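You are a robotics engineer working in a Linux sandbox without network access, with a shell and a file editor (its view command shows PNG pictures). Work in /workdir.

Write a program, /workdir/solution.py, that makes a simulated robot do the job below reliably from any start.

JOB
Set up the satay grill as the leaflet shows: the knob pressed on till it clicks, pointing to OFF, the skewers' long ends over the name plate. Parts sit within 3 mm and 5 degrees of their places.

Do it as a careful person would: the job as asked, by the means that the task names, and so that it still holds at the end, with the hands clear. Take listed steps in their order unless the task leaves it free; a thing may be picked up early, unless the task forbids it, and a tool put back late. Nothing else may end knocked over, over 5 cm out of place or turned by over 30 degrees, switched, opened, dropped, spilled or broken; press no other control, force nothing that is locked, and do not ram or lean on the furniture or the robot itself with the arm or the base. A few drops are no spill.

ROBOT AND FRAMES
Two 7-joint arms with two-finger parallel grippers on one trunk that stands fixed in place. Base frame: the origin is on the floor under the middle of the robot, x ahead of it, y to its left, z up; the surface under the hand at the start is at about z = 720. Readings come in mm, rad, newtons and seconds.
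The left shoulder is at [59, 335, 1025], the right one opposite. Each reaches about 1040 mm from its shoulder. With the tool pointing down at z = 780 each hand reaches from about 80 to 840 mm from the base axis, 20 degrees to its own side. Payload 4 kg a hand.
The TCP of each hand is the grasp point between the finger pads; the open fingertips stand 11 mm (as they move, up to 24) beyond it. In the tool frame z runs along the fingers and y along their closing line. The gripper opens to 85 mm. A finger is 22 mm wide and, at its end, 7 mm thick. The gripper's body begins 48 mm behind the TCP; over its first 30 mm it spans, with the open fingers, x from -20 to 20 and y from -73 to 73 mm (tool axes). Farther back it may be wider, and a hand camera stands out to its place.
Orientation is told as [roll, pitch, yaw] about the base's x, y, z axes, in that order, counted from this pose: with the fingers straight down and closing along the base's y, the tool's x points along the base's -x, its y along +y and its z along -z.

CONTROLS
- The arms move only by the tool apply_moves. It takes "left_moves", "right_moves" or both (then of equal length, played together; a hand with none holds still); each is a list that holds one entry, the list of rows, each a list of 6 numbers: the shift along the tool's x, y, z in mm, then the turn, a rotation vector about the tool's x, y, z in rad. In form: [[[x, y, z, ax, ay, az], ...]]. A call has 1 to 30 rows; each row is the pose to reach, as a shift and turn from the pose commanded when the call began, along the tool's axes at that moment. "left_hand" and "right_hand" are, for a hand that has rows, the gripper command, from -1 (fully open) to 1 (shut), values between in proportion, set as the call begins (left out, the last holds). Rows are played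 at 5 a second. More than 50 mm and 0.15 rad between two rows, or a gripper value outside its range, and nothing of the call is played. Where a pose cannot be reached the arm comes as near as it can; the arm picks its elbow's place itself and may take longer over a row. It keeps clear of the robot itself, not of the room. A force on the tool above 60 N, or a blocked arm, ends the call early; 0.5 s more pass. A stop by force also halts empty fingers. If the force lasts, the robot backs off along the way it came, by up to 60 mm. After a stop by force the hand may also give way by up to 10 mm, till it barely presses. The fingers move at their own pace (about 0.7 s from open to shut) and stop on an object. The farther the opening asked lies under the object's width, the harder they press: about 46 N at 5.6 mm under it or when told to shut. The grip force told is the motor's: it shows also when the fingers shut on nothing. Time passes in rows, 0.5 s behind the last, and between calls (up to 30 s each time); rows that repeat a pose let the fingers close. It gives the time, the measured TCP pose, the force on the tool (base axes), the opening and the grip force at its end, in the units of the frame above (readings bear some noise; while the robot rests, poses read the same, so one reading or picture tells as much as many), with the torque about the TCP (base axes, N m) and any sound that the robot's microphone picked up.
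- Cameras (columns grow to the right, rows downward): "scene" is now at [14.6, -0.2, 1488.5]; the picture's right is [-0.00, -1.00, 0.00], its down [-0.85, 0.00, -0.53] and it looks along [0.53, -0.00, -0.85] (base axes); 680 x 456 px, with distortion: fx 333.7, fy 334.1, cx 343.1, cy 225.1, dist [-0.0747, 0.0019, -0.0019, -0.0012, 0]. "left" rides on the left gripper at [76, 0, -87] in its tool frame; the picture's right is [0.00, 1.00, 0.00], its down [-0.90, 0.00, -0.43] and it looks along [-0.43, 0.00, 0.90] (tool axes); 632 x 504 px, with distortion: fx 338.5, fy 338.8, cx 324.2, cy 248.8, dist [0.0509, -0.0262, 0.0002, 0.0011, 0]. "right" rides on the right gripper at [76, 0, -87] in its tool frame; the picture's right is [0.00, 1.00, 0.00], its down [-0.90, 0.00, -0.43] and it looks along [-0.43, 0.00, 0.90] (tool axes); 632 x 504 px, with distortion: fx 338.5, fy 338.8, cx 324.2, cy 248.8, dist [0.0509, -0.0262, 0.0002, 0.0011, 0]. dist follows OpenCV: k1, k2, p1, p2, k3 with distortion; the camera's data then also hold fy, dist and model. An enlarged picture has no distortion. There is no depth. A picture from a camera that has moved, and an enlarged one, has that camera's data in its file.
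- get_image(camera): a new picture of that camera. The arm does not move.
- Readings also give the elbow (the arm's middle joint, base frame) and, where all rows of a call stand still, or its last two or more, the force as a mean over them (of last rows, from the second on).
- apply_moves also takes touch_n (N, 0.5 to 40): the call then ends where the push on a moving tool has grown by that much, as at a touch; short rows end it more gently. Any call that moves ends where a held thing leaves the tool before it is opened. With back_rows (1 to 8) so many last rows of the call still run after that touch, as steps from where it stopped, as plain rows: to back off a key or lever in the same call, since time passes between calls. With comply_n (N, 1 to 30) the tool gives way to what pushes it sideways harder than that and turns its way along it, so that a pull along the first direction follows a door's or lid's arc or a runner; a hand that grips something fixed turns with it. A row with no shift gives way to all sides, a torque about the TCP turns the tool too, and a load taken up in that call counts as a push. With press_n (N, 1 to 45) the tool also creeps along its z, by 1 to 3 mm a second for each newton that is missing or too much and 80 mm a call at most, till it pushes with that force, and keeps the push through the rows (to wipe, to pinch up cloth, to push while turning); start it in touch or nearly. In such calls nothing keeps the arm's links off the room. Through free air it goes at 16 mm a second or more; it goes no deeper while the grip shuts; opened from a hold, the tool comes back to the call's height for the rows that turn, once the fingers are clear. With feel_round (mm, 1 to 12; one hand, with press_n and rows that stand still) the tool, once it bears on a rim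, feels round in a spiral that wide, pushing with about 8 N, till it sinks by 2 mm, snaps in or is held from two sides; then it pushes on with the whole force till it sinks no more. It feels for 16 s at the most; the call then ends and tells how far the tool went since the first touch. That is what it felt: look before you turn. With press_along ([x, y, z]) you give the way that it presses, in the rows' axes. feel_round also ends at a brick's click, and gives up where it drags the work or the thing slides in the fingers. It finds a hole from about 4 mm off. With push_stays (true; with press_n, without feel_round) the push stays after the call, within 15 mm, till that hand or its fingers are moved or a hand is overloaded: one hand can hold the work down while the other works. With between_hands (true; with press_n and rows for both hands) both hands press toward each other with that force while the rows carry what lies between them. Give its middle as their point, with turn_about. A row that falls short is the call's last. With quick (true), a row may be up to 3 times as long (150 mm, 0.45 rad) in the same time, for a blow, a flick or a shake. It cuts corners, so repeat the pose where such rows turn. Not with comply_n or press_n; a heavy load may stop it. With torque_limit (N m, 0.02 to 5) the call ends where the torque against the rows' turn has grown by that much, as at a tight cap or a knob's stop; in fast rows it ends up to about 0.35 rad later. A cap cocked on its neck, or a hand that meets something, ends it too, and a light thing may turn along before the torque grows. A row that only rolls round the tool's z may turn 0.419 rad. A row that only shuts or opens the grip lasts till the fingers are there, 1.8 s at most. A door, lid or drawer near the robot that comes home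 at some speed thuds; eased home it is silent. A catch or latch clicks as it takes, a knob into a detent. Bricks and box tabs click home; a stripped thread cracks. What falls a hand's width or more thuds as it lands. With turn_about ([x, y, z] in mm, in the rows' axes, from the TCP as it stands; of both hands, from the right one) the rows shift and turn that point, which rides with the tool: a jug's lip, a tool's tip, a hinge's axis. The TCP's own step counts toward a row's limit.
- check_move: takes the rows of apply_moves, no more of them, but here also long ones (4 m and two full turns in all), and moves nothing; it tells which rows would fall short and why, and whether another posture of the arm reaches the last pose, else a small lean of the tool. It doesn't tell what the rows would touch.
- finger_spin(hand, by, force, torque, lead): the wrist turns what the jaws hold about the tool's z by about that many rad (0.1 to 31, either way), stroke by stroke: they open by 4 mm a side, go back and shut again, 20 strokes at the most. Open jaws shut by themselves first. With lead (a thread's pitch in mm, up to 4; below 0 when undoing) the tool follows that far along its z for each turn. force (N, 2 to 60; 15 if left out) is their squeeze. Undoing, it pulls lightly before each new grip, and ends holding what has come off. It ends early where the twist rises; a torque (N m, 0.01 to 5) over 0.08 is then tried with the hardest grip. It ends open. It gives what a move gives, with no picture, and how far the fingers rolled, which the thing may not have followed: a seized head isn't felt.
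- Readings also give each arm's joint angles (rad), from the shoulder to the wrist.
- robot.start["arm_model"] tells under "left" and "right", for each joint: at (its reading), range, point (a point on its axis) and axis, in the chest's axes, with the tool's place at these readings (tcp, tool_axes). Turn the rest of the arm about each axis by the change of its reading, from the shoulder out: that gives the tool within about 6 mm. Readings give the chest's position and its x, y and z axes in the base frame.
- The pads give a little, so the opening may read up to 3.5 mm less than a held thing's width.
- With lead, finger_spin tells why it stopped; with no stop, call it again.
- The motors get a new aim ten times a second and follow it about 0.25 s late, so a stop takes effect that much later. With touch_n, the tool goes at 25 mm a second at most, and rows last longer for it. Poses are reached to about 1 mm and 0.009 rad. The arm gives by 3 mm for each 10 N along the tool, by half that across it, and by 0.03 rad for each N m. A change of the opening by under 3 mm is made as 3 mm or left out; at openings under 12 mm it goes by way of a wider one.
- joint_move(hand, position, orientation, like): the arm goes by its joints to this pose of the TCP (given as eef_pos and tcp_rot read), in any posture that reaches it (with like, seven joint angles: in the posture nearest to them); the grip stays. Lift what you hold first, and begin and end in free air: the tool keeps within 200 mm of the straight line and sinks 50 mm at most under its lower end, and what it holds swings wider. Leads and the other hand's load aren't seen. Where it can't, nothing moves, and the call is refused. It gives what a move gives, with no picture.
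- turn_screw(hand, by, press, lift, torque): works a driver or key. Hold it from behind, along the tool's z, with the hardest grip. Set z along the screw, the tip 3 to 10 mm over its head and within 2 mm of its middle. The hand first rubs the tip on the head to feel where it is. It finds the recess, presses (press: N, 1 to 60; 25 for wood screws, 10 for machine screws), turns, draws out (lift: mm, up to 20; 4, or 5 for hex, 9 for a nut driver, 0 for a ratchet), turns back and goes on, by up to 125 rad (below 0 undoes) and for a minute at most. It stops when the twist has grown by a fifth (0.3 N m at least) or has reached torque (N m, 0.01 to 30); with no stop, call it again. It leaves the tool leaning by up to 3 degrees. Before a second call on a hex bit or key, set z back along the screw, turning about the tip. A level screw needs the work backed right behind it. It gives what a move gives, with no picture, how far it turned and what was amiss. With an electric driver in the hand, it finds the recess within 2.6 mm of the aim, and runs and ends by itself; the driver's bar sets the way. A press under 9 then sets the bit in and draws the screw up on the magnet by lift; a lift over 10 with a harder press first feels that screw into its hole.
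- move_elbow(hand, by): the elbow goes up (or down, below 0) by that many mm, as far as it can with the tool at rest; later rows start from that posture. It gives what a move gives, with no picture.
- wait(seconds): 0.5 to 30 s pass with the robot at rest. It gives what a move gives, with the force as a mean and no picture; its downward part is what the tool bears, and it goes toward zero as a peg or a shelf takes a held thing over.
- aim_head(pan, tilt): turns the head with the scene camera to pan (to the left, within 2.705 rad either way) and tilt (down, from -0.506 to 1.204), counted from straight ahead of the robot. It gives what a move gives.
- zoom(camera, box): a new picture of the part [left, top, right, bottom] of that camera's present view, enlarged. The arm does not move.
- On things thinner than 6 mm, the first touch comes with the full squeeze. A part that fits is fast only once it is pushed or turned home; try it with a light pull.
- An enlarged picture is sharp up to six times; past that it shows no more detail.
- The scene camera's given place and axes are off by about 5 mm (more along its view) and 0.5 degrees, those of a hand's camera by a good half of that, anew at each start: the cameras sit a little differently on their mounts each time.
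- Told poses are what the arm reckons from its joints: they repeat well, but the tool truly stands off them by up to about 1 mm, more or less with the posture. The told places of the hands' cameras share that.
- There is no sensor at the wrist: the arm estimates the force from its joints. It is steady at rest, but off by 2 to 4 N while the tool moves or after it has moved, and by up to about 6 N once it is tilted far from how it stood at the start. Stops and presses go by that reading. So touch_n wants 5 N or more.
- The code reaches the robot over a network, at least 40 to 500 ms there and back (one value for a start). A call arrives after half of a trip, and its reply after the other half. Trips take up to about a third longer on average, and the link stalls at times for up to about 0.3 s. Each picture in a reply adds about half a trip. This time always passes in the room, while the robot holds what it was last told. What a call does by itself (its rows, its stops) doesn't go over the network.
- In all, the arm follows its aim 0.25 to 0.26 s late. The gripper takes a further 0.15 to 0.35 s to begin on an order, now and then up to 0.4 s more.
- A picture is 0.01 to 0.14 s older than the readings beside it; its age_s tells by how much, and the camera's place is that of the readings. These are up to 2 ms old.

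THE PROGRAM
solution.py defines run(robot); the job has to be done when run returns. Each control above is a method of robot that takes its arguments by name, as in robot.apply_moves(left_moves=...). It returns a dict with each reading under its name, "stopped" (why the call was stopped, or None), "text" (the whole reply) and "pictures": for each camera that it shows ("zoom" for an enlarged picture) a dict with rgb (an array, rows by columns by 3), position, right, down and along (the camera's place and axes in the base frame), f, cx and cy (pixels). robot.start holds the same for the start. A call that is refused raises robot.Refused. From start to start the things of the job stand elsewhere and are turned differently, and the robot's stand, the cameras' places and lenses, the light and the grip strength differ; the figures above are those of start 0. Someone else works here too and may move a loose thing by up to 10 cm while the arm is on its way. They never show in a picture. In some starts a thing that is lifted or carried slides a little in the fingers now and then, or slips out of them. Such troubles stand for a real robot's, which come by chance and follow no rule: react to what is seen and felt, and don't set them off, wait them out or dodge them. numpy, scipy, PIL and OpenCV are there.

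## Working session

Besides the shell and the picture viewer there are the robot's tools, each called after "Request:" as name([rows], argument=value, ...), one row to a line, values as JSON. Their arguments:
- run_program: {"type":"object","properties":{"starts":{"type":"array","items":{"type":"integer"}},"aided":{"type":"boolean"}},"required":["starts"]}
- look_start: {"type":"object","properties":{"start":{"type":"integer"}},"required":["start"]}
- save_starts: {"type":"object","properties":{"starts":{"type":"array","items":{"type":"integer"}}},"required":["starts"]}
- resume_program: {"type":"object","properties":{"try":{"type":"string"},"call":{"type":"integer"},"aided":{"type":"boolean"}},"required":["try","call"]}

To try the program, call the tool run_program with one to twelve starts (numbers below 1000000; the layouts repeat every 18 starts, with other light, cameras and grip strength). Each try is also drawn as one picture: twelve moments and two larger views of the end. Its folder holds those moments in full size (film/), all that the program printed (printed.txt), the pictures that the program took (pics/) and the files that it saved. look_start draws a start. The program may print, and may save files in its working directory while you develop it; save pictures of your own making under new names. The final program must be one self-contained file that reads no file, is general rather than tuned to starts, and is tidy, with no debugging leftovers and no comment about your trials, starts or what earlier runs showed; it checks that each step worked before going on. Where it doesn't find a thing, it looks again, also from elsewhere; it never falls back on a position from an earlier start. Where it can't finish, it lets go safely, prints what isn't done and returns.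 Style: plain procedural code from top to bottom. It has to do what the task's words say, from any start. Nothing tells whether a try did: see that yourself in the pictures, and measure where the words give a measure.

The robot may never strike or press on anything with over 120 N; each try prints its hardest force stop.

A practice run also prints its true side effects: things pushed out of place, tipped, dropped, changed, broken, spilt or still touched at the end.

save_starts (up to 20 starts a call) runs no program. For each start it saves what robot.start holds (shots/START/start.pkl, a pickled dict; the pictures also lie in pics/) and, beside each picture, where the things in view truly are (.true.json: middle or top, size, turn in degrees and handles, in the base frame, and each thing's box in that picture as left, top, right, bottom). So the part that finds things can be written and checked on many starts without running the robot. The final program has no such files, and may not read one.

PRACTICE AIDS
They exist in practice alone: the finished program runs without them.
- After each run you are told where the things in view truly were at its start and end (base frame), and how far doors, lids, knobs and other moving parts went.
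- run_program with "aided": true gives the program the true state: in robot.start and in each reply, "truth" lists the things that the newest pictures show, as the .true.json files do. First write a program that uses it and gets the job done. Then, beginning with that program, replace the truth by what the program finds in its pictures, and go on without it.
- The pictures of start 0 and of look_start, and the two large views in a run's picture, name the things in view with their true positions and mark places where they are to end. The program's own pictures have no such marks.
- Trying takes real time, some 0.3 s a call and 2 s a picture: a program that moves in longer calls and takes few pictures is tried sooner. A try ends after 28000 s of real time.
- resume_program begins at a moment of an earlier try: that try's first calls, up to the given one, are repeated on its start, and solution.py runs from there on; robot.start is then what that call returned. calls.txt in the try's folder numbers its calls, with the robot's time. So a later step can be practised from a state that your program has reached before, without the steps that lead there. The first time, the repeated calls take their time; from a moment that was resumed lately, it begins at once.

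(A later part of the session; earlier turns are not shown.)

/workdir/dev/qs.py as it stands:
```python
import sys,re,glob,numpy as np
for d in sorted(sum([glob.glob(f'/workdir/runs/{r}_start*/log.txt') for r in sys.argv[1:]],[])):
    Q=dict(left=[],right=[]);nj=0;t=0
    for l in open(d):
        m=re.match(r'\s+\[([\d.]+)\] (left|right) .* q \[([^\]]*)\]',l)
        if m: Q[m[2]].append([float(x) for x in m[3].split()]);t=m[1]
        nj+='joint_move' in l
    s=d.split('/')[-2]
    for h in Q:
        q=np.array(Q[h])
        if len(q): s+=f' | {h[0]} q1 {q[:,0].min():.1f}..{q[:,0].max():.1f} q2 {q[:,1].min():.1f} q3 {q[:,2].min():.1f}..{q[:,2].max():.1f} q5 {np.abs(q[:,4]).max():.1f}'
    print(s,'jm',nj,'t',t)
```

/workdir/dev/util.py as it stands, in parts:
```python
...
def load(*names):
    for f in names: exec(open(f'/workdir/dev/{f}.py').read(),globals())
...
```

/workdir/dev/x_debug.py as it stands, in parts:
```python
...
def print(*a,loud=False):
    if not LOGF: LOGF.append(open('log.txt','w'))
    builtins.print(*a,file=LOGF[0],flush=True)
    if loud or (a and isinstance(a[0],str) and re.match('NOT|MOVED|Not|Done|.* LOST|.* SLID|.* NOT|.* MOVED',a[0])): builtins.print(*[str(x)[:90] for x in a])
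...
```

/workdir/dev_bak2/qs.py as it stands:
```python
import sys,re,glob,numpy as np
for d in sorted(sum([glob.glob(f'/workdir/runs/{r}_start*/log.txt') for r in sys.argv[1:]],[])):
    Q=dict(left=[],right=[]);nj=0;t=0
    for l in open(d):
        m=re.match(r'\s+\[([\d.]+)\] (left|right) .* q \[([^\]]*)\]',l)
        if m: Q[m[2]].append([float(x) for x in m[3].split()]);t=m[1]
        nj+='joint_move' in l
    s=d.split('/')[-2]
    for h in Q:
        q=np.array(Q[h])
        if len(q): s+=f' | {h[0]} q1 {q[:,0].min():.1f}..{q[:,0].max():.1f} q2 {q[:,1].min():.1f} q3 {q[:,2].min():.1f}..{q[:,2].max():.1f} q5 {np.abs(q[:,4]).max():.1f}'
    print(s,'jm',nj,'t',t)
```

Request:
run_program(starts=[45,49,53], aided=true)

```text
start 45: the program ran to its end; ended at 1026 s after 300 calls; force stops 0; side effects: pressed on wally+ with the arm or base; picture: runs/018_start45/film.png
truly, at the start (base frame, mm): drip liner middle [490.0, -516.0, 744.0], turned -9.0 degrees; burner tube middle [339.0, -20.0, 756.0], turned -90.0 degrees; flame tent middle [348.0, -356.0, 751.0], turned 130.0 degrees; flame tent middle [485.0, -351.0, 751.0], turned 0.0 degrees; flame tent middle [595.0, -351.0, 751.0], turned 0.0 degrees; notched rail middle [426.0, -30.0, 748.0], turned -90.0 degrees; notched rail middle [383.0, -30.0, 748.0], turned -90.0 degrees; satay skewer middle [360.0, 250.0, 748.0], turned 0.0 degrees; satay skewer middle [410.0, 250.0, 748.0], turned 0.0 degrees; satay skewer middle [460.0, 250.0, 748.0], turned 0.0 degrees; satay skewer middle [510.0, 250.0, 748.0], turned 0.0 degrees; satay skewer middle [560.0, 250.0, 748.0], turned 0.0 degrees; satay skewer middle [610.0, 250.0, 748.0], turned 0.0 degrees; grill knob middle [332.0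, -194.0, 749.0], turned 26.0 degrees; grill body middle [535.0, -94.0, 784.0], turned -90.0 degrees; leaf platter middle [485.0, 251.0, 737.0], turned -90.0 degrees
truly, at the end (base frame, mm): drip liner middle [490.0, -516.0, 744.0], turned -9.0 degrees; burner tube middle [342.0, -21.0, 758.0], turned -90.0 degrees; flame tent middle [348.0, -356.0, 751.0], turned 130.0 degrees; flame tent middle [485.0, -351.0, 751.0], turned 0.0 degrees; flame tent middle [595.0, -351.0, 751.0], turned 0.0 degrees; notched rail middle [428.0, -30.0, 748.0], turned -90.0 degrees; notched rail middle [409.0, -31.0, 740.0], turned -90.0 degrees; satay skewer middle [360.0, 251.0, 748.0], turned 0.0 degrees; satay skewer middle [410.0, 251.0, 748.0], turned 0.0 degrees; satay skewer middle [460.0, 251.0, 748.0], turned 0.0 degrees; satay skewer middle [510.0, 251.0, 748.0], turned 0.0 degrees; satay skewer middle [560.0, 251.0, 748.0], turned 0.0 degrees; satay skewer middle [610.0, 251.0, 748.0], turned 0.0 degrees; grill knob middle [332.0, -194.0, 749.0], turned 26.0 degrees; grill body middle [535.0, -94.0, 784.0], turned -90.0 degrees; grill board middle [485.0, -80.0, 739.0], turned -90.0 degrees
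09.5 the right upper arm leant on something, up to 74 N
NOTE 209.5 stopped (right hand): the arm was blocked; the commanded pose is now the measured one
NOTE 248.8 the right upper arm leant on something, up to 68 N
NOTE 248.8 stopped (right hand): the arm was blocked (upper arm on something outside); the commanded 
burner MOVED or unsure 20 0.38 [-0.05 -1.42 -0.39] [ 1.51  0.1  -0.29]
NOTE 295.9 the right upper arm leant on something, up to 69 N
NOTE 295.9 stopped (right hand): the arm was blocked (upper arm on something outside); the commanded 
NOTE 337.2 the right upper arm leant on something, up to 70 N
NOTE 337.2 stopped (right hand): the arm was blocked (upper arm on something outside); the commanded 
burner MOVED or unsure 24 0.38 [-16.5   -0.64  -0.18] [  0.   -13.14 179.49]
burner MOVED or unsure 25 0.24 [-0.98 -1.31  0.27] [-2.86 -0.01  0.08]
burner MOVED or unsure 26 0.39 [-15.37   1.     0.05] [ -0.04 -25.91 177.97]
NOTE 419.3 the right forearm leant on something, up to 22 N
NOTE 419.3 stopped (right hand): the arm was blocked (forearm on something outside); the commanded po
NOTE 459.1 the right forearm leant on something, up to 76 N
NOTE 459.1 stopped (right hand): the arm was blocked (forearm on something outside); the commanded po
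FITTED False
DROPPED rail 87 -22
rail MOVED or unsure 33 0.42 [ 0.63  8.45 11.74] [  0.56 114.31 139.03]
NOTE 575.9 the right forearm leant on something, up to 72 N
NOTE 575.9 stopped (right hand): the arm was blocked; the commanded pose is now the measured one
NOTE 618.9 the right upper arm leant on something, up to 65 N
NOTE 618.9 stopped (right hand): the arm was blocked (upper arm on something outside); the commanded 
NOTE 663.1 the right upper arm leant on something, up to 65 N
NOTE 663.1 stopped (right hand): the arm was blocked (upper arm on something outside); the commanded 
NOTE 700.2 the right upper arm leant on something, up to 21 N
NOTE 700.2 stopped (right hand): the arm was blocked (upper arm on something outside); the commanded 
NOTE 741.2 the right upper arm leant on something, up to 83 N
NOTE 741.2 stopped (right hand): the arm was blocked; the commanded pose is now the measured one
FITTED rail False
FITTED rail False
NOTE 1025.5 the right upper arm leant on something, up to 69 N
NOTE 1025.5 stopped (right hand): the arm was blocked (upper arm on something outside); the commanded 
Not done: test. Still to fit: liner, tent, tent, tent, rail, rail, knob, skewer, skewer, skewer, skewer, skewer, skewer

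start 49: the program ran to its end; ended at 628 s after 250 calls; force stops 0; side effects: none; picture: runs/018_start49/film.png
truly, at the start (base frame, mm): drip liner middle [604.0, -442.0, 744.0], turned 169.0 degrees; burner tube middle [489.0, 30.0, 756.0], turned -90.0 degrees; flame tent middle [506.0, -303.0, 751.0], turned -66.0 degrees; flame tent middle [635.0, -301.0, 751.0], turned 0.0 degrees; flame tent middle [745.0, -301.0, 751.0], turned 0.0 degrees; notched rail middle [576.0, 20.0, 748.0], turned -90.0 degrees; notched rail middle [533.0, 20.0, 748.0], turned -90.0 degrees; satay skewer middle [510.0, 300.0, 748.0], turned 0.0 degrees; satay skewer middle [560.0, 300.0, 748.0], turned 0.0 degrees; satay skewer middle [610.0, 300.0, 748.0], turned 0.0 degrees; satay skewer middle [660.0, 300.0, 748.0], turned 0.0 degrees; satay skewer middle [710.0, 300.0, 748.0], turned 0.0 degrees; satay skewer middle [760.0, 300.0, 748.0], turned 0.0 degrees; grill knob middle [488.0, -176.0, 749.0], turned -113.0 degrees; leaf platter middle [635.0, 301.0, 737.0], turned -90.0 degrees; grill board middle [635.0, -30.0, 739.0], turned -90.0 degrees
truly, at the end (base frame, mm): drip liner middle [604.0, -442.0, 744.0], turned 169.0 degrees; burner tube middle [685.0, -6.0, 782.0], turned -90.0 degrees; flame tent middle [506.0, -303.0, 751.0], turned -66.0 degrees; flame tent middle [635.0, -301.0, 751.0], turned 0.0 degrees; flame tent middle [745.0, -301.0, 751.0], turned 0.0 degrees; notched rail middle [623.0, -6.0, 833.0], turned 90.0 degrees; notched rail middle [747.0, -6.0, 833.0], turned -90.0 degrees; satay skewer middle [510.0, 300.0, 748.0], turned 0.0 degrees; satay skewer middle [560.0, 300.0, 748.0], turned 0.0 degrees; satay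 skewer middle [610.0, 300.0, 748.0], turned 0.0 degrees; satay skewer middle [660.0, 300.0, 748.0], turned 0.0 degrees; satay skewer middle [710.0, 300.0, 748.0], turned 0.0 degrees; satay skewer middle [760.0, 300.0, 748.0], turned 0.0 degrees; grill knob middle [488.0, -176.0, 749.0], turned -113.0 degrees; leaf platter middle [635.0, 301.0, 737.0], turned -90.0 degrees
ROLLED 1
burner MOVED at hover #18
burner MOVED at hover #21
NOTE 280.2 the right upper arm leant on something, up to 21 N
NOTE 280.2 stopped (right hand): the arm was blocked (upper arm on something outside); the commanded 
burner offered #25 0.41 [-0.4   1.38  1.54] [ 3.22 -1.01  1.34] est-truth [0.2 0.3 0. ] truth [491.0, 8.0, 820.0] -89.0 51
NOTE 283.4 the right upper arm leant on something, up to 14 N
FITTED True
DROPPED rail 83 19
FITTED rail True
DROPPED rail 75 24
rail MOVED or unsure 40 0.46 [-0.41 -8.13 13.1 ] [77.49 -0.18 -0.55]
rail offered #43 0.52 [-0.29 -2.68 -0.02] [ 0.82  0.91 -0.94] est-truth [-0.9 -0.2  1.7] truth [554.0, -12.0, 830.0] -91.0 67
FITTED rail True
Not done: test. Still to fit: liner, tent, tent, tent, knob, skewer, skewer, skewer, skewer, skewer, skewer

start 53: the program ran to its end; ended at 567 s after 223 calls; force stops 0; side effects: none; picture: runs/018_start53/film.png
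truly, at the start (base frame, mm): drip liner middle [635.0, -425.0, 744.0], turned 0.0 degrees; burner tube middle [489.0, 30.0, 756.0], turned -90.0 degrees; flame tent middle [500.0, -273.0, 751.0], turned -162.0 degrees; flame tent middle [635.0, -301.0, 751.0], turned 0.0 degrees; flame tent middle [745.0, -301.0, 751.0], turned 0.0 degrees; notched rail middle [576.0, 20.0, 748.0], turned -90.0 degrees; notched rail middle [533.0, 20.0, 748.0], turned -90.0 degrees; satay skewer middle [510.0, 300.0, 748.0], turned 0.0 degrees; satay skewer middle [560.0, 300.0, 748.0], turned 0.0 degrees; satay skewer middle [610.0, 300.0, 748.0], turned 0.0 degrees; satay skewer middle [660.0, 300.0, 748.0], turned 0.0 degrees; satay skewer middle [710.0, 300.0, 748.0], turned 0.0 degrees; satay skewer middle [760.0, 300.0, 748.0], turned 0.0 degrees; grill knob middle [474.0, -163.0, 749.0], turned -97.0 degrees; leaf platter middle [635.0, 301.0, 737.0], turned -90.0 degrees; grill board middle [635.0, -30.0, 739.0], turned -90.0 degrees
truly, at the end (base frame, mm): drip liner middle [635.0, -425.0, 744.0], turned 0.0 degrees; burner tube middle [685.0, -6.0, 782.0], turned -90.0 degrees; flame tent middle [500.0, -273.0, 751.0], turned -162.0 degrees; flame tent middle [635.0, -301.0, 751.0], turned 0.0 degrees; flame tent middle [745.0, -301.0, 751.0], turned 0.0 degrees; notched rail middle [623.0, -5.0, 833.0], turned 90.0 degrees; notched rail middle [747.0, -6.0, 833.0], turned -90.0 degrees; satay skewer middle [510.0, 300.0, 748.0], turned 0.0 degrees; satay skewer middle [560.0, 300.0, 748.0], turned 0.0 degrees; satay skewer middle [610.0, 300.0, 748.0], turned 0.0 degrees; satay skewer middle [660.0, 300.0, 748.0], turned 0.0 degrees; satay skewer middle [710.0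, 300.0, 748.0], turned 0.0 degrees; satay skewer middle [760.0, 300.0, 748.0], turned 0.0 degrees; grill knob middle [474.0, -163.0, 749.0], turned -97.0 degrees; leaf platter middle [635.0, 301.0, 737.0], turned -90.0 degrees
ROLLED -1
burner offered #19 0.58 [ 0.26 -4.47  0.38] [ 0.8  -2.63 -1.52] est-truth [-1.9  1.  -1. ] truth [485.0, 6.0, 821.0] -91.0 50
FITTED True
DROPPED rail 71 -24
FITTED rail True
DROPPED rail 75 -26
rail MOVED or unsure 34 0.47 [ -0.67 -19.72   1.08] [121.73  -0.42   0.19]
rail offered #37 0.49 [ 0.4  -1.41 -1.47] [ 0.54  0.99 -0.58] est-truth [ 0.1 -1.   1.4] truth [549.0, -12.0, 830.0] -90.0 67
FITTED rail True
Not done: test. Still to fit: liner, tent, tent, tent, knob, skewer, skewer, skewer, skewer, skewer, skewer
```

```bash
cd /workdir; cat dev/lg.py; grep -n -B12 -A3 'stopped (right' runs/018_start45/log.txt | head -34 | sed -e 's/left_hand/L/;s/right_hand/R/;s/joint_move right/JM/;s/, / /g;s/  */ /g' | cut -c1-215; echo; grep -n -B9 -m1 'stopped (right' runs/018_start49/log.txt | sed -e 's/left_hand/L/;s/right_hand/R/;s/joint_move right/JM/;s/, / /g;s/  */ /g' | cut -c1-215
```

```text
import sys,re
L=open(f'/workdir/runs/{sys.argv[1]}/log.txt').read().split('\n')
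a,b=int(sys.argv[2]),int(sys.argv[3]);w=int(sys.argv[4]) if len(sys.argv)>4 else 260
for i in range(a-1,min(b,len(L))):
    l=re.sub(r"'(stops so far|hardest press)[^']*',? ?",'',L[i]);l=re.sub(r' +',' ',l).replace('[ ','[').replace(' ]',']').replace(' []','').replace(', ',' ').replace("'",'').replace('right','R').replace('left','L')
    print(i+1,l[:w])
69-== burner located #17 [ -34.56 -195.65 -26.11] [63.88 -0.06 -0.11] cpu 73.3
70-burner plan #17 None
71-burner plan #17 (np.float64(4.7) '[340.48 98.79 778.81] [-23.39 23.57 87.33]' 27)
72- [192.8] JM [352.5 -73.2 893.9] [352.5 -73.5 894.0] like [-0.1 1. -1.55 1.9 -2.11 -1.38 0.76] [-0.11 0.97 -1.52 1.91 -2.13 -1.34 0.78] [400.0 -378.0 1268.0] []
73- [194.7] JM [349.9 -99.9 906.3] [350.1 -99.9 906.4] like [-0.19 0.97 -1.6 1.94 -2.14 -1.39 1.05] [-0.2 0.96 -1.59 1.95 -2.15 -1.37 1.06] [390.9 -408.1 1273.1] []
74- [196.8] JM [ 347.2 -126.6 918.8] [347.0 -126.4 918.9] like [-0.28 0.94 -1.65 1.98 -2.18 -1.39 1.36] [-0.28 0.96 -1.67 1.98 -2.17 -1.42 1.34] [385.0 -436.9 1270.1] []
75- [199.4] JM [ 344.6 -153.2 931.3] [344.6 -153.6 931.6] like [-0.4 0.72 -1.51 2. -2.36 -1.21 1.85] [-0.4 0.72 -1.52 2. -2.36 -1.22 1.85] [307.0 -448.1 1345.3] []
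76- [201.3] JM [ 343.2 -166.6 937.6] [343.3 -166.8 937.8] like [-0.45 0.58 -1.41 2.01 -2.49 -1.12 2.16] [-0.46 0.6 -1.44 2.01 -2.48 -1.14 2.14] [264.0 -441.9 1376.0] []
77- [203.8] JM [ 340.6 -193.3 950.1] [340.8 -193.4 950.1] like [-0.57 0.46 -1.38 2.03 -2.63 -1.08 2.62] [-0.58 0.49 -1.42 2.03 -2.59 -1.1 2.58] [212.9 -444.1 1399.8] []
78- [205.5] JM [ 337.9 -219.9 962.5] [338.1 -220.4 962.3] like [-0.72 0.37 -1.39 2.04 -2.72 -1.07 3.06] [-0.74 0.56 -1.6 2.04 -2.53 -1.19 2.82] [213.8 -487.9 1383.9] []
79- [207.3] JM [ 335.3 -246.6 975. ] [335.3 -245.4 977.4] like [-0.9 0.32 -1.46 2.04 -2.78 -1.09 3.47] [-0.84 0.66 -1.77 2.04 -2.46 -1.32 3.02] [219.1 -527.0 1360.9] ['the right upper arm leant on something up to 30
80-NOTE 207.3 the right upper arm leant on something up to 30 N
81: [209.5] JM [ 332.6 -273.3 987.5] [333.3 -236.9 980.3] like [-1.1 0.29 -1.55 2.03 -2.82 -1.13 3.86] [-0.78 0.66 -1.77 2.03 -2.45 -1.35 3. ] [230.1 -517.0 1362.0] ['the right upper arm leant on something up to 74 
82-NOTE 209.5 the right upper arm leant on something up to 74 N
83:NOTE 209.5 stopped (right hand): the arm was blocked; the commanded pose is now the measured one
84- [211.0] JM [ 334.8 -218.7 972.4] [335.0 -218.7 972.7] like [-0.72 0.37 -1.45 2.02 -2.69 -1.12 3.31] [-0.69 0.67 -1.73 2.03 -2.43 -1.34 2.93] [250.1 -504.0 1357.9] ['hardest press of base trunk or arm so far: 72 
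85- [212.5] JM [ 337.8 -182.4 956.7] [337.8 -182.1 956.4] like [-0.52 0.48 -1.42 2.01 -2.58 -1.13 3.09] [-0.52 0.69 -1.63 2.01 -2.4 -1.3 2.84] [281.0 -472.0 1354.1] ['hardest press of base trunk or arm so far: 72 N'
86- [214.1] JM [ 340.9 -146. 941. ] [340.9 -145.7 940.9] like [-0.36 0.61 -1.43 1.98 -2.45 -1.17 2.88] [-0.36 0.64 -1.45 1.98 -2.44 -1.2 2.85] [285.9 -426.2 1367.2] ['hardest press of base trunk or arm so far: 72 N'
--
92-burner found #18 0.54 [ 0.41 -0.51 -0.31] [-1.18 0.05 -0.3 ] est-truth [ 0.3 -0.6 -1.1] truth [342.0 -21.0 758.0] -90.0 67
93- [227.8] JM [359.2 -7.2 877.7] [359.3 -7.7 877.9] like [ 0.08 1.05 -1.46 1.76 -2.07 -1.38 2.08] [ 0.08 1.02 -1.43 1.76 -2.1 -1.35 2.1 ] [415.1 -311.0 1249.9] ['hardest press of base trunk or arm so far: 72 N' 'st
94- [229.6] JM [362.8 -10.9 877.5] [363.3 -10.9 878.0] like [ 0.07 1.07 -1.49 1.76 -2.05 -1.41 1.85] [ 0.07 1.05 -1.46 1.76 -2.07 -1.38 1.87] [420.9 -315.9 1240.1] ['hardest press of base trunk or arm so far: 72 N' 
95- [231.3] right n=4 {'R': -1.0} pos [362.1 -11.0 877.1] rot [-0.001 0.0 -2.667] F [0.5 0.5 -0.4] w 85.2 0.0 elb -315.0 q [ 0.07 1.05 -1.46 1.76 -2.07 -1.38 1.86] ['hardest press of base trunk or arm so far: 72 N' 
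96-burner found #19 0.51 [0.11 1.04 0.28] [ 0.45 -0.07 0.29] est-truth [ 0.5 -0.7 0. ] truth [342.0 -21.0 758.0] -90.0 67
97-== burner located #19 [ -34.04 -195.37 -25.65] [63.16 -0.07 -0.14] cpu 83.3
98-burner plan #19 None
99-burner plan #19 (np.float64(4.7) '[340.81 98.26 779.28] [-23.38 23.57 87.31]' 27)
100- [240.4] JM [357. -61.9 899.1] [356.6 -61.9 899.9] like [-0.07 1.01 -1.56 1.86 -2.11 -1.41 2.08] [-0.08 1. -1.55 1.87 -2.12 -1.39 2.08] [408.1 -368.8 1258.2] ['hardest press of base trunk or arm so far: 72 N' 's
101- [242.6] JM [ 349.3 -129.9 927.9] [349.4 -130.0 928.4] like [-0.29 0.94 -1.67 1.96 -2.19 -1.42 2.42] [-0.3 0.92 -1.67 1.96 -2.2 -1.41 2.43] [373.0 -441.1 1282.9] ['hardest press of base trunk or arm so far: 72 N
102- [244.7] JM [ 345.4 -163.9 942.3] [345.9 -164.3 942.4] like [-0.45 0.73 -1.57 1.99 -2.36 -1.25 2.77] [-0.46 0.74 -1.59 2. -2.36 -1.27 2.77] [305.0 -462.9 1340.0] ['hardest press of base trunk or arm so far: 72 N
103- [246.2] JM [ 341.6 -198. 956.8] [341.4 -198.3 957.1] like [-0.6 0.44 -1.38 2.02 -2.65 -1.09 3.32] [-0.6 0.76 -1.72 2.02 -2.36 -1.34 2.93] [290.1 -502.1 1332.9] ['hardest press of base trunk or arm so far: 72 N'
104: [248.8] JM [ 337.7 -232. 971.2] [335.5 -212.8 975.8] like [-0.8 0.34 -1.42 2.03 -2.75 -1.09 3.66] [-0.62 0.83 -1.86 2.02 -2.33 -1.48 3. ] [300.0 -519.0 1314.1] ['the right upper arm leant on something up to 68 
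105-NOTE 248.8 the right upper arm leant on something up to 68 N
106:NOTE 248.8 stopped (right hand): the arm was blocked (upper arm on something outside); the commanded pose is now the measured one

113- [266.1] JM [ 336.5 -288.4 1000. ] [336.4 -288.7 1000.3] like [-0.24 -0.03 -0.3 2.05 -0.09 1.08 1.36] [-0.24 -0.04 -0.3 2.05 -0.09 1.08 1.36] [41.8 -331.0 1445.1] []
114- [267.3] JM [ 345.1 -272.8 1000. ] [345.0 -272.7 1000.1] like [-0.12 -0.05 -0.14 2.09 -0.19 1.02 1.21] [-0.26 -0.05 -0.28 2.08 -0.2 1.02 1.21] [37.0 -329.9 1445.0] []
115- [268.8] JM [ 358.1 -249.6 1000. ] [358.6 -249.7 999.8] like [-0.06 -0.06 -0.02 2.14 -0.38 0.94 1. ] [-0.1 -0.06 -0.05 2.14 -0.38 0.94 1.01] [32.9 -333.0 1444.8] []
116- [270.3] JM [ 371. -226.3 1000. ] [370.8 -225.9 1000.0] like [-0.07 -0.05 0.03 2.2 -0.6 0.88 0.85] [-0.13 -0.05 -0.02 2.21 -0.6 0.88 0.85] [36.7 -331.9 1445.0] []
117- [271.8] JM [ 384. -203. 1000.] [383.5 -202.9 999.9] like [-0.12 -0.02 0.05 2.28 -0.87 0.85 0.74] [-0.16 -0.02 0.01 2.28 -0.87 0.85 0.75] [53.0 -334.2 1446.0] []
118- [273.5] JM [ 396.9 -179.7 1000. ] [397.0 -180.1 1000.2] like [-0.18 0.05 0.02 2.35 -1.15 0.86 0.67] [-0.18 0.05 0.03 2.35 -1.16 0.86 0.68] [78.9 -339.0 1444.8] []
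119- [275.1] JM [ 409.9 -156.4 1000. ] [409.4 -156.5 999.7] like [-0.23 0.15 -0.02 2.42 -1.43 0.92 0.61] [-0.19 0.14 0.03 2.42 -1.43 0.92 0.61] [119.0 -347.0 1441.0] []
120- [276.6] JM [ 422.8 -133.1 1000. ] [423.2 -133.7 1000.2] like [-0.2 0.29 0.01 2.49 -1.67 1.05 0.53] [-0.2 0.29 0.01 2.49 -1.68 1.05 0.53] [175.9 -358.9 1428.0] []
121- [278.0] JM [ 435.8 -109.9 1000. ] [435.4 -109.6 999.6] like [-0.11 0.46 0.08 2.53 -1.85 1.27 0.4 ] [-0.14 0.47 0.04 2.53 -1.85 1.25 0.4 ] [247.0 -361.0 1400.0] []
122: [280.2] JM [ 440.1 -102.1 942.2] [440.0 -105.6 931.1] like [-0.02 0.78 0.18 2.56 -1.93 1.51 0.57] [-0.47 0.78 -0.46 2.52 -2.06 1. 0.74] [319.1 -470.1 1325.0] ['the right upper arm leant on something up to 21 N'
```

```bash
cd /workdir; python3 dev/qs.py 013; sed -n '40,68p' runs/018_start45/log.txt | grep '^   ' | sed -e 's/right_hand/R/;s/joint_move right/JM/;s/, / /g;s/  */ /g;s/F \[[^]]*\] w [0-9.]* [0-9.]*//' | cut -c1-175; python3 - <<'EOF'
import pickle,numpy as np
s=pickle.load(open('/workdir/shots/0/start.pkl','rb'));a=s['arm_model']['right']
for k in('range','point','axis','at'): print(k,np.round(a[k],2).tolist())
EOF
```

```text
013_start37 | l q1 -0.5..0.9 q2 -0.0 q3 -0.4..0.3 q5 0.4 | r q1 -1.4..0.5 q2 -0.0 q3 -1.5..0.1 q5 1.0 jm 0 t 801.5
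013_start38 | l q1 0.1..1.1 q2 -0.0 q3 0.1..0.7 q5 0.6 | r q1 -1.4..0.7 q2 -0.0 q3 -1.5..0.2 q5 1.0 jm 0 t 811.3
013_start39 | l q1 -0.3..1.0 q2 -0.1 q3 -0.4..0.6 q5 0.6 | r q1 -0.8..1.0 q2 -0.2 q3 -0.8..0.5 q5 0.8 jm 1 t 777.6
013_start40 | l q1 -0.6..0.8 q2 -0.1 q3 -0.6..0.4 q5 0.5 | r q1 -0.7..1.2 q2 -0.2 q3 -0.8..0.6 q5 0.5 jm 13 t 775.2
013_start41 | l q1 -0.2..1.0 q2 -0.1 q3 -0.2..0.7 q5 0.7 | r q1 -0.4..1.0 q2 -0.2 q3 -0.5..0.3 q5 0.8 jm 0 t 881.4
013_start44 | l q1 -0.2..1.1 q2 -0.2 q3 -0.3..1.0 q5 1.0 | r q1 -0.7..1.1 q2 -0.3 q3 -0.8..0.3 q5 0.8 jm 0 t 812.8
013_start45 | l q1 -0.1..1.2 q2 -0.2 q3 -0.3..0.8 q5 0.3 | r q1 -0.7..1.2 q2 -0.3 q3 -0.8..0.5 q5 0.6 jm 33 t 721.0
013_start46 | l q1 -0.2..1.0 q2 -0.0 q3 -0.3..0.2 q5 0.3 | r q1 0.5..3.1 q2 -1.3 q3 0.5..2.7 q5 1.3 jm 54 t 369.2
 [119.1] right n=13 {'R': -1.0} pos [339.1 -43.8 876.9] rot [-0.002 0.004 1.578]  elb -219.0 q [ 0.71 0.44 -0.12 1.91 0.08 0.8 -2.44] 
 [125.5] right n=5 {'R': 0.41} pos [339.2 -43.8 877.0] rot [-0.002 0.004 1.578]  elb -219.0 q [ 0.71 0.44 -0.12 1.92 0.08 0.8 -2.44] 
 [129.1] right n=13 {'R': 0.41} pos [373.7 -41.5 807.5] rot [0.628 0.002 1.566]  elb -194.0 q [ 0.42 0.96 -0.19 1.36 -0.18 1.37 -2.07] 
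 [132.1] right n=6 {'touch_n': 12} pos [362.9 -40.5 792.7] rot [0.627 0.0 1.566]  elb -190.2 q [ 0.43 0.97 -0.19 1.4 -0.18 1.32 -2.06] 
 [134.8] right n=9 {'touch_n': 9} pos [348.8 -40.3 773.3] rot [0.627 0.0 1.566]  elb -185.0 q [ 0.44 0.98 -0.19 1.46 -0.19 1.25 -2.06] 
 [137.1] right n=5 {'R': 1.0} pos [349.0 -40.3 773.3] rot [0.627 0.0 1.566]  elb -185.0 q [ 0.44 0.98 -0.19 1.46 -0.19 1.25 -2.06] 
 [145.8] right n=30 {'touch_n': 15} pos [330.7 -41.4 777.4] rot [-0.515 0.002 1.564]  elb -40.0 q [ 1.67 0.75 0.68 2.32 -1.03 -0.04 -1.73] 
 [148.4] right n=6 {'touch_n': 15} pos [328.5 -40.4 773.4] rot [-0.632 -0.002 1.566]  elb -31.0 q [ 1.64 0.78 0.49 2.36 -1.19 -0.29 -1.69] 
 [150.8] right n=5 {'R': 0.41} pos [328.5 -40.4 773.4] rot [-0.632 -0.002 1.566]  elb -31.0 q [ 1.64 0.78 0.49 2.36 -1.19 -0.29 -1.69] 
 [153.8] right n=10 {'touch_n': 15} pos [303.5 -40.7 807.0] rot [-0.632 -0.002 1.566]  elb -72.1 q [ 1.71 0.66 0.47 2.37 -1.62 -0.34 -1.27] 
 [155.9] JM [306.7 -40.4 813.7] [306.8 -40.6 813.3] like [ 1.46 0.57 0.21 2.35 -1.7 -0.44 -1.11] [ 1.45 0.57 0.19 2.34 -1.7 -0.45 -1.12] [94.0 -104.0 1378.0] []
 [158.0] JM [313. -41.1 826.3] [313.2 -40.9 826.7] like [ 1.11 0.49 -0.1 2.28 -1.92 -0.5 -0.76] [ 1.1 0.49 -0.11 2.28 -1.92 -0.51 -0.77] [154.0 -155.0 1396.2] []
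 [160.1] JM [319.3 -41.8 839. ] [319.2 -41.9 838.9] like [ 0.74 0.48 -0.44 2.2 -2.11 -0.6 -0.46] [ 0.74 0.48 -0.44 2.2 -2.11 -0.6 -0.45] [206.9 -205.0 1399.1] []
 [162.0] JM [325.7 -42.5 851.6] [325.4 -43.0 851.7] like [ 0.42 0.54 -0.75 2.1 -2.23 -0.73 -0.25] [ 0.42 0.54 -0.76 2.1 -2.23 -0.74 -0.24] [255.9 -249.9 1388.9] []
 [163.8] JM [332. -43.2 864.2] [331.9 -43.2 864.6] like [ 0.19 0.65 -1.02 2. -2.27 -0.91 -0.12] [ 0.19 0.65 -1.02 2. -2.28 -0.91 -0.11] [306.2 -292.1 1364.1] []
 [165.3] JM [336.7 -43.7 873.7] [336.7 -43.9 873.9] like [ 0.06 0.78 -1.21 1.92 -2.26 -1.08 -0.09] [ 0.07 0.76 -1.2 1.92 -2.28 -1.06 -0.08] [347.2 -319.9 1333.0] []
 [166.9] JM [338.3 -43.9 876.9] [338.3 -44.1 876.6] like [ 0.01 0.92 -1.38 1.89 -2.17 -1.23 -0.17] [ 0.01 0.88 -1.35 1.89 -2.2 -1.2 -0.14] [382.0 -336.0 1296.1] []
 [168.2] JM [338.3 -43.9 876.9] [338.1 -43.8 876.7] like [ 0. 1. -1.48 1.89 -2.1 -1.33 -0.23] [ 0. 0.96 -1.44 1.89 -2.13 -1.28 -0.21] [401.0 -340.0 1271.0] []
 [170.5] right n=4 {'R': -1.0} pos [338.1 -43.9 876.8] rot [0.0 0.002 1.571]  elb -340.0 q [ 0. 0.96 -1.44 1.89 -2.13 -1.28 -0.2 ] 
 [176.7] JM [346.3 -42.1 877.5] [346.4 -42.1 877.6] like [-0. 1.02 -1.49 1.87 -2.08 -1.35 0.06] [ 0. 0.98 -1.45 1.87 -2.12 -1.31 0.09] [407.1 -341.0 1263.1] []
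 [178.8] JM [355. -40. 878.2] [355.2 -40.3 878.0] like [-0. 1.05 -1.51 1.85 -2.07 -1.38 0.37] [-0. 1.01 -1.47 1.84 -2.1 -1.34 0.4 ] [413.8 -341.9 1253.0] []
 [180.0] JM [355.8 -39.8 878.3] [355.7 -40.0 878.9] like [-0. 1.03 -1.49 1.84 -2.08 -1.36 0.42] [ 0. 0.99 -1.45 1.84 -2.11 -1.32 0.44] [409.2 -341.2 1260.2] []
 [181.7] right n=4 {'R': -1.0} pos [355.7 -39.9 877.6] rot [0.003 0.0 2.177]  elb -341.0 q [ 0. 1. -1.44 1.84 -2.11 -1.32 0.44] 
range [[-3.05, 3.05], [-2.2, 2.2], [-3.05, 3.05], [0.03, 2.53], [-3.05, 3.05], [-2.04, 2.04], [-3.05, 3.05]]
point [[60.0, -330.0, -128.4], [58.9, -335.3, 0.0], [122.0, -355.1, 199.8], [182.8, -363.7, 401.1], [343.8, -233.8, 374.6], [427.3, -170.2, 360.4], [427.2, -170.0, 193.0]]
axis [[0.0, 0.0, 1.0], [0.21, 0.98, 0.0], [-0.31, 0.06, -0.95], [-0.56, 0.79, 0.24], [-0.79, -0.6, 0.13], [-0.6, 0.8, 0.0], [-0.0, -0.0, 1.0]]
at [-0.21, 0.32, -0.85, 1.5, 0.24, 1.44, 2.49]
```

```bash
cd /workdir; cat > dev/qs.py <<'EOF'
import sys,re,glob,numpy as np
for d in sorted(g for a in sys.argv[1:] for g in glob.glob(f'/workdir/runs/{a}_start*')):
    try: T=open(d+'/log.txt').read()
    except OSError: continue
    gy=float(re.findall(r'cal #\d+ right \[\s*\S+\s+(\S+)',T)[0]);Q=dict(left=[],right=[]);bad=0
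    for l in T.split('\n'):
        m=re.match(r'\s+\[\S+\] (left|right) n=.* elb (\S+) q \[([^\]]*)\]',l)
        if m: Q[m[1]].append([*map(float,m[3].split()),float(m[2])])
        m=re.match(r'\s+\[\S+\] joint_move (left|right) .*like \[([^\]]*)\] \[([^\]]*)\] \[\S+, (\S+),',l)
        if m: Q[m[1]].append([*map(float,m[3].split()),float(m[4])]);k=np.array(m[2].split(),float);bad+=abs(k[6])>3.05 or k[3]>2.53
    print(d[14:],*[f"| {h[0]} q3 {np.abs(q[:,2]).max():.1f} q4 {q[:,3].min():.1f}..{q[:,3].max():.1f} q5 {np.abs(q[:,4]).max():.1f} q6 {q[:,5].min():.2f}..{q[:,5].max():.1f} q7 {np.abs(q[:,6]).max():.1f}" for h,q in((h,np.array(q)) for h,q in Q.items())],'room',round(np.array(Q['right'])[:,7].min()-gy+516),'jm',T.count('joint_move'),'bad',bad)
EOF
python3 dev/qs.py 013 017 018
```

```text
013_start37 | l q3 0.4 q4 0.5..2.0 q5 0.4 q6 0.85..1.5 q7 2.2 | r q3 1.5 q4 0.5..2.0 q5 1.0 q6 0.42..1.7 q7 2.2 room 112 jm 0 bad 0
013_start38 | l q3 0.7 q4 0.4..2.1 q5 0.6 q6 0.75..1.7 q7 2.0 | r q3 1.5 q4 0.6..2.0 q5 1.0 q6 0.49..1.5 q7 2.0 room 132 jm 0 bad 0
013_start39 | l q3 0.6 q4 0.6..2.1 q5 0.6 q6 0.48..1.6 q7 2.0 | r q3 0.8 q4 0.7..2.2 q5 0.8 q6 0.16..1.5 q7 2.4 room 101 jm 1 bad 0
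013_start40 | l q3 0.6 q4 0.6..2.1 q5 0.5 q6 0.42..1.6 q7 2.1 | r q3 0.8 q4 0.7..2.4 q5 0.5 q6 -0.25..1.5 q7 2.0 room 138 jm 13 bad 0
013_start41 | l q3 0.7 q4 0.5..2.1 q5 0.7 q6 0.52..1.6 q7 1.9 | r q3 0.5 q4 0.7..2.2 q5 0.8 q6 0.38..1.5 q7 2.2 room 110 jm 0 bad 0
013_start44 | l q3 1.0 q4 0.8..2.3 q5 1.0 q6 0.52..1.5 q7 2.0 | r q3 0.8 q4 0.8..2.3 q5 0.8 q6 0.32..1.5 q7 2.2 room 113 jm 0 bad 0
013_start45 | l q3 0.8 q4 0.8..2.2 q5 0.3 q6 0.68..1.5 q7 2.0 | r q3 0.8 q4 0.9..2.4 q5 0.6 q6 -0.38..1.4 q7 2.1 room 154 jm 33 bad 0
013_start46 | l q3 0.3 q4 0.5..2.0 q5 0.3 q6 0.84..1.7 q7 2.1 | r q3 2.9 q4 0.9..2.1 q5 1.3 q6 0.60..1.7 q7 3.0 room 89 jm 54 bad 0
017_start46 | l q3 0.9 q4 0.3..2.1 q5 0.7 q6 0.01..2.1 q7 2.2 | r q3 0.9 q4 0.5..2.3 q5 2.0 q6 0.19..1.6 q7 2.0 room 243 jm 74 bad 0
017_start47 | l q3 1.1 q4 0.8..2.3 q5 0.7 q6 0.26..1.6 q7 2.0 | r q3 0.6 q4 0.6..2.1 q5 0.7 q6 0.23..2.0 q7 2.4 room 161 jm 14 bad 0
017_start48 | l q3 0.3 q4 0.4..2.0 q5 0.3 q6 0.78..1.7 q7 2.0 | r q3 0.8 q4 0.5..2.0 q5 0.9 q6 0.45..1.6 q7 2.3 room 184 jm 0 bad 0
018_start45 | l q3 0.4 q4 0.8..2.0 q5 0.3 q6 0.68..1.5 q7 2.0 | r q3 2.3 q4 1.2..2.4 q5 2.6 q6 -2.06..1.4 q7 3.1 room 41 jm 174 bad 59
018_start49 | l q3 0.4 q4 0.3..2.0 q5 0.9 q6 0.49..2.0 q7 2.4 | r q3 1.1 q4 0.2..2.5 q5 2.3 q6 0.03..2.0 q7 2.8 room 52 jm 61 bad 2
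018_start53 | l q3 0.9 q4 0.4..2.1 q5 0.6 q6 0.35..2.0 q7 2.1 | r q3 1.1 q4 0.0..2.3 q5 2.1 q6 0.02..2.1 q7 2.8 room 131 jm 47 bad 0
```

```bash
cd /workdir; python3 - <<'EOF'
import re
for d in('013_start39','013_start40','013_start45'):
    L=open(f'runs/{d}/log.txt').read().split('\n');low=None
    for i,l in enumerate(L):
        m=re.match(r'\s+\[\S+\] right n=.*pos (\[[^\]]*\]) rot (\[[^\]]*\]).* q \[([^\]]*)\]',l)
        if m and float(m[3].split()[5])<0.3:
            nxt=next(x for x in L[i:] if not x.startswith('   '))
            print(d[-2:],m[1],m[2],re.sub(' +',' ',m[3]),'->',nxt[:22])
EOF
```

```text
39 [426.9, -153.7, 814.2] [-0.288, -0.002, 1.314]  0.93 0.53 0.42 2.18 0. 0.27 -2.41 -> knob hover #55 [ 0.19 
39 [431.6, -154.7, 796.7] [-0.288, -0.002, 1.314]  0.89 0.58 0.4 2.18 -0.01 0.22 -2.39 -> knob held #56 [-1.44  
39 [431.7, -153.7, 796.7] [-0.288, -0.002, 1.314]  0.9 0.58 0.4 2.18 -0.01 0.22 -2.4  -> knob held #56 [-1.44  
39 [438.3, -154.2, 775.2] [-0.29, -0.002, 1.314]  0.86 0.64 0.37 2.18 -0.03 0.16 -2.38 -> knob held #56 [-1.44  
39 [439.8, -155.2, 777.7] [-0.291, -0.005, 1.312]  0.86 0.63 0.37 2.18 -0.03 0.16 -2.38 -> knob held #56 [-1.44  
39 [438.8, -154.9, 815.9] [-0.29, -0.001, 1.314]  0.9 0.54 0.42 2.15 -0.01 0.29 -2.37 -> knob held #56 [-1.44  
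40 [476.2, -434.0, 848.1] [0.265, 0.498, -2.887] -0.2 0.41 0.05 2.42 0.03 -0.25 0.4  -> liner found #16 0.89 [
40 [476.2, -434.1, 848.2] [0.265, 0.497, -2.894] -0.19 0.41 0.06 2.42 0.02 -0.25 0.4  -> liner hover #17 [ 0.06
45 [461.8, -488.7, 851.3] [0.225, 0.438, 3.026]  0.04 0.42 0.4 2.33 0.16 -0.04 -0.04 -> liner found #16 0.85 [
45 [461.8, -488.7, 851.3] [0.225, 0.438, 3.026]  0.04 0.42 0.4 2.33 0.16 -0.04 -0.04 -> liner hover #17 [-0.02
45 [484.8, -513.4, 767.3] [0.141, 0.174, 2.999] -0.23 0.68 0.16 2.02 0.02 0.25 0.17 -> liner held #18 [-0.32 
45 [485.1, -513.2, 769.1] [0.136, 0.175, 2.998] -0.24 0.68 0.15 2.01 0.02 0.26 0.17 -> liner held #18 [-0.32 
45 [346.4, -356.2, 778.7] [0.002, 0.003, 2.267]  0.05 0.51 0.19 2.38 -0.33 0.28 -0.44 -> tent NOT lifted #28
45 [346.6, -356.2, 778.8] [0.002, 0.003, 2.267]  0.05 0.51 0.19 2.37 -0.33 0.28 -0.44 -> tent NOT lifted #28
45 [346.0, -357.4, 779.2] [-0.002, -0.005, 2.243]  0.04 0.51 0.19 2.37 -0.34 0.29 -0.44 -> tent held #31 [ 0.08 -
45 [346.2, -357.3, 779.3] [-0.002, -0.005, 2.245]  0.04 0.51 0.19 2.37 -0.34 0.29 -0.44 -> tent held #31 [ 0.08 -
45 [630.0, -387.9, 832.1] [-0.534, 0.527, 2.208] -0.18 0.66 -0.08 2.13 -0. -0.38 -0.65 -> rail found #61 0.18 [-
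45 [653.9, -377.5, 845.4] [-0.065, 0.55, 2.944] -0.1 0.64 -0.02 1.88 0.1 0.07 -0.19 -> rail found #62 0.23 [-
45 [635.3, -286.2, 868.8] [0.489, 0.284, -2.033] 0.14 0.56 0.07 1.94 0.01 0.09 0.94 -> rail found #63 0.25 [-
```

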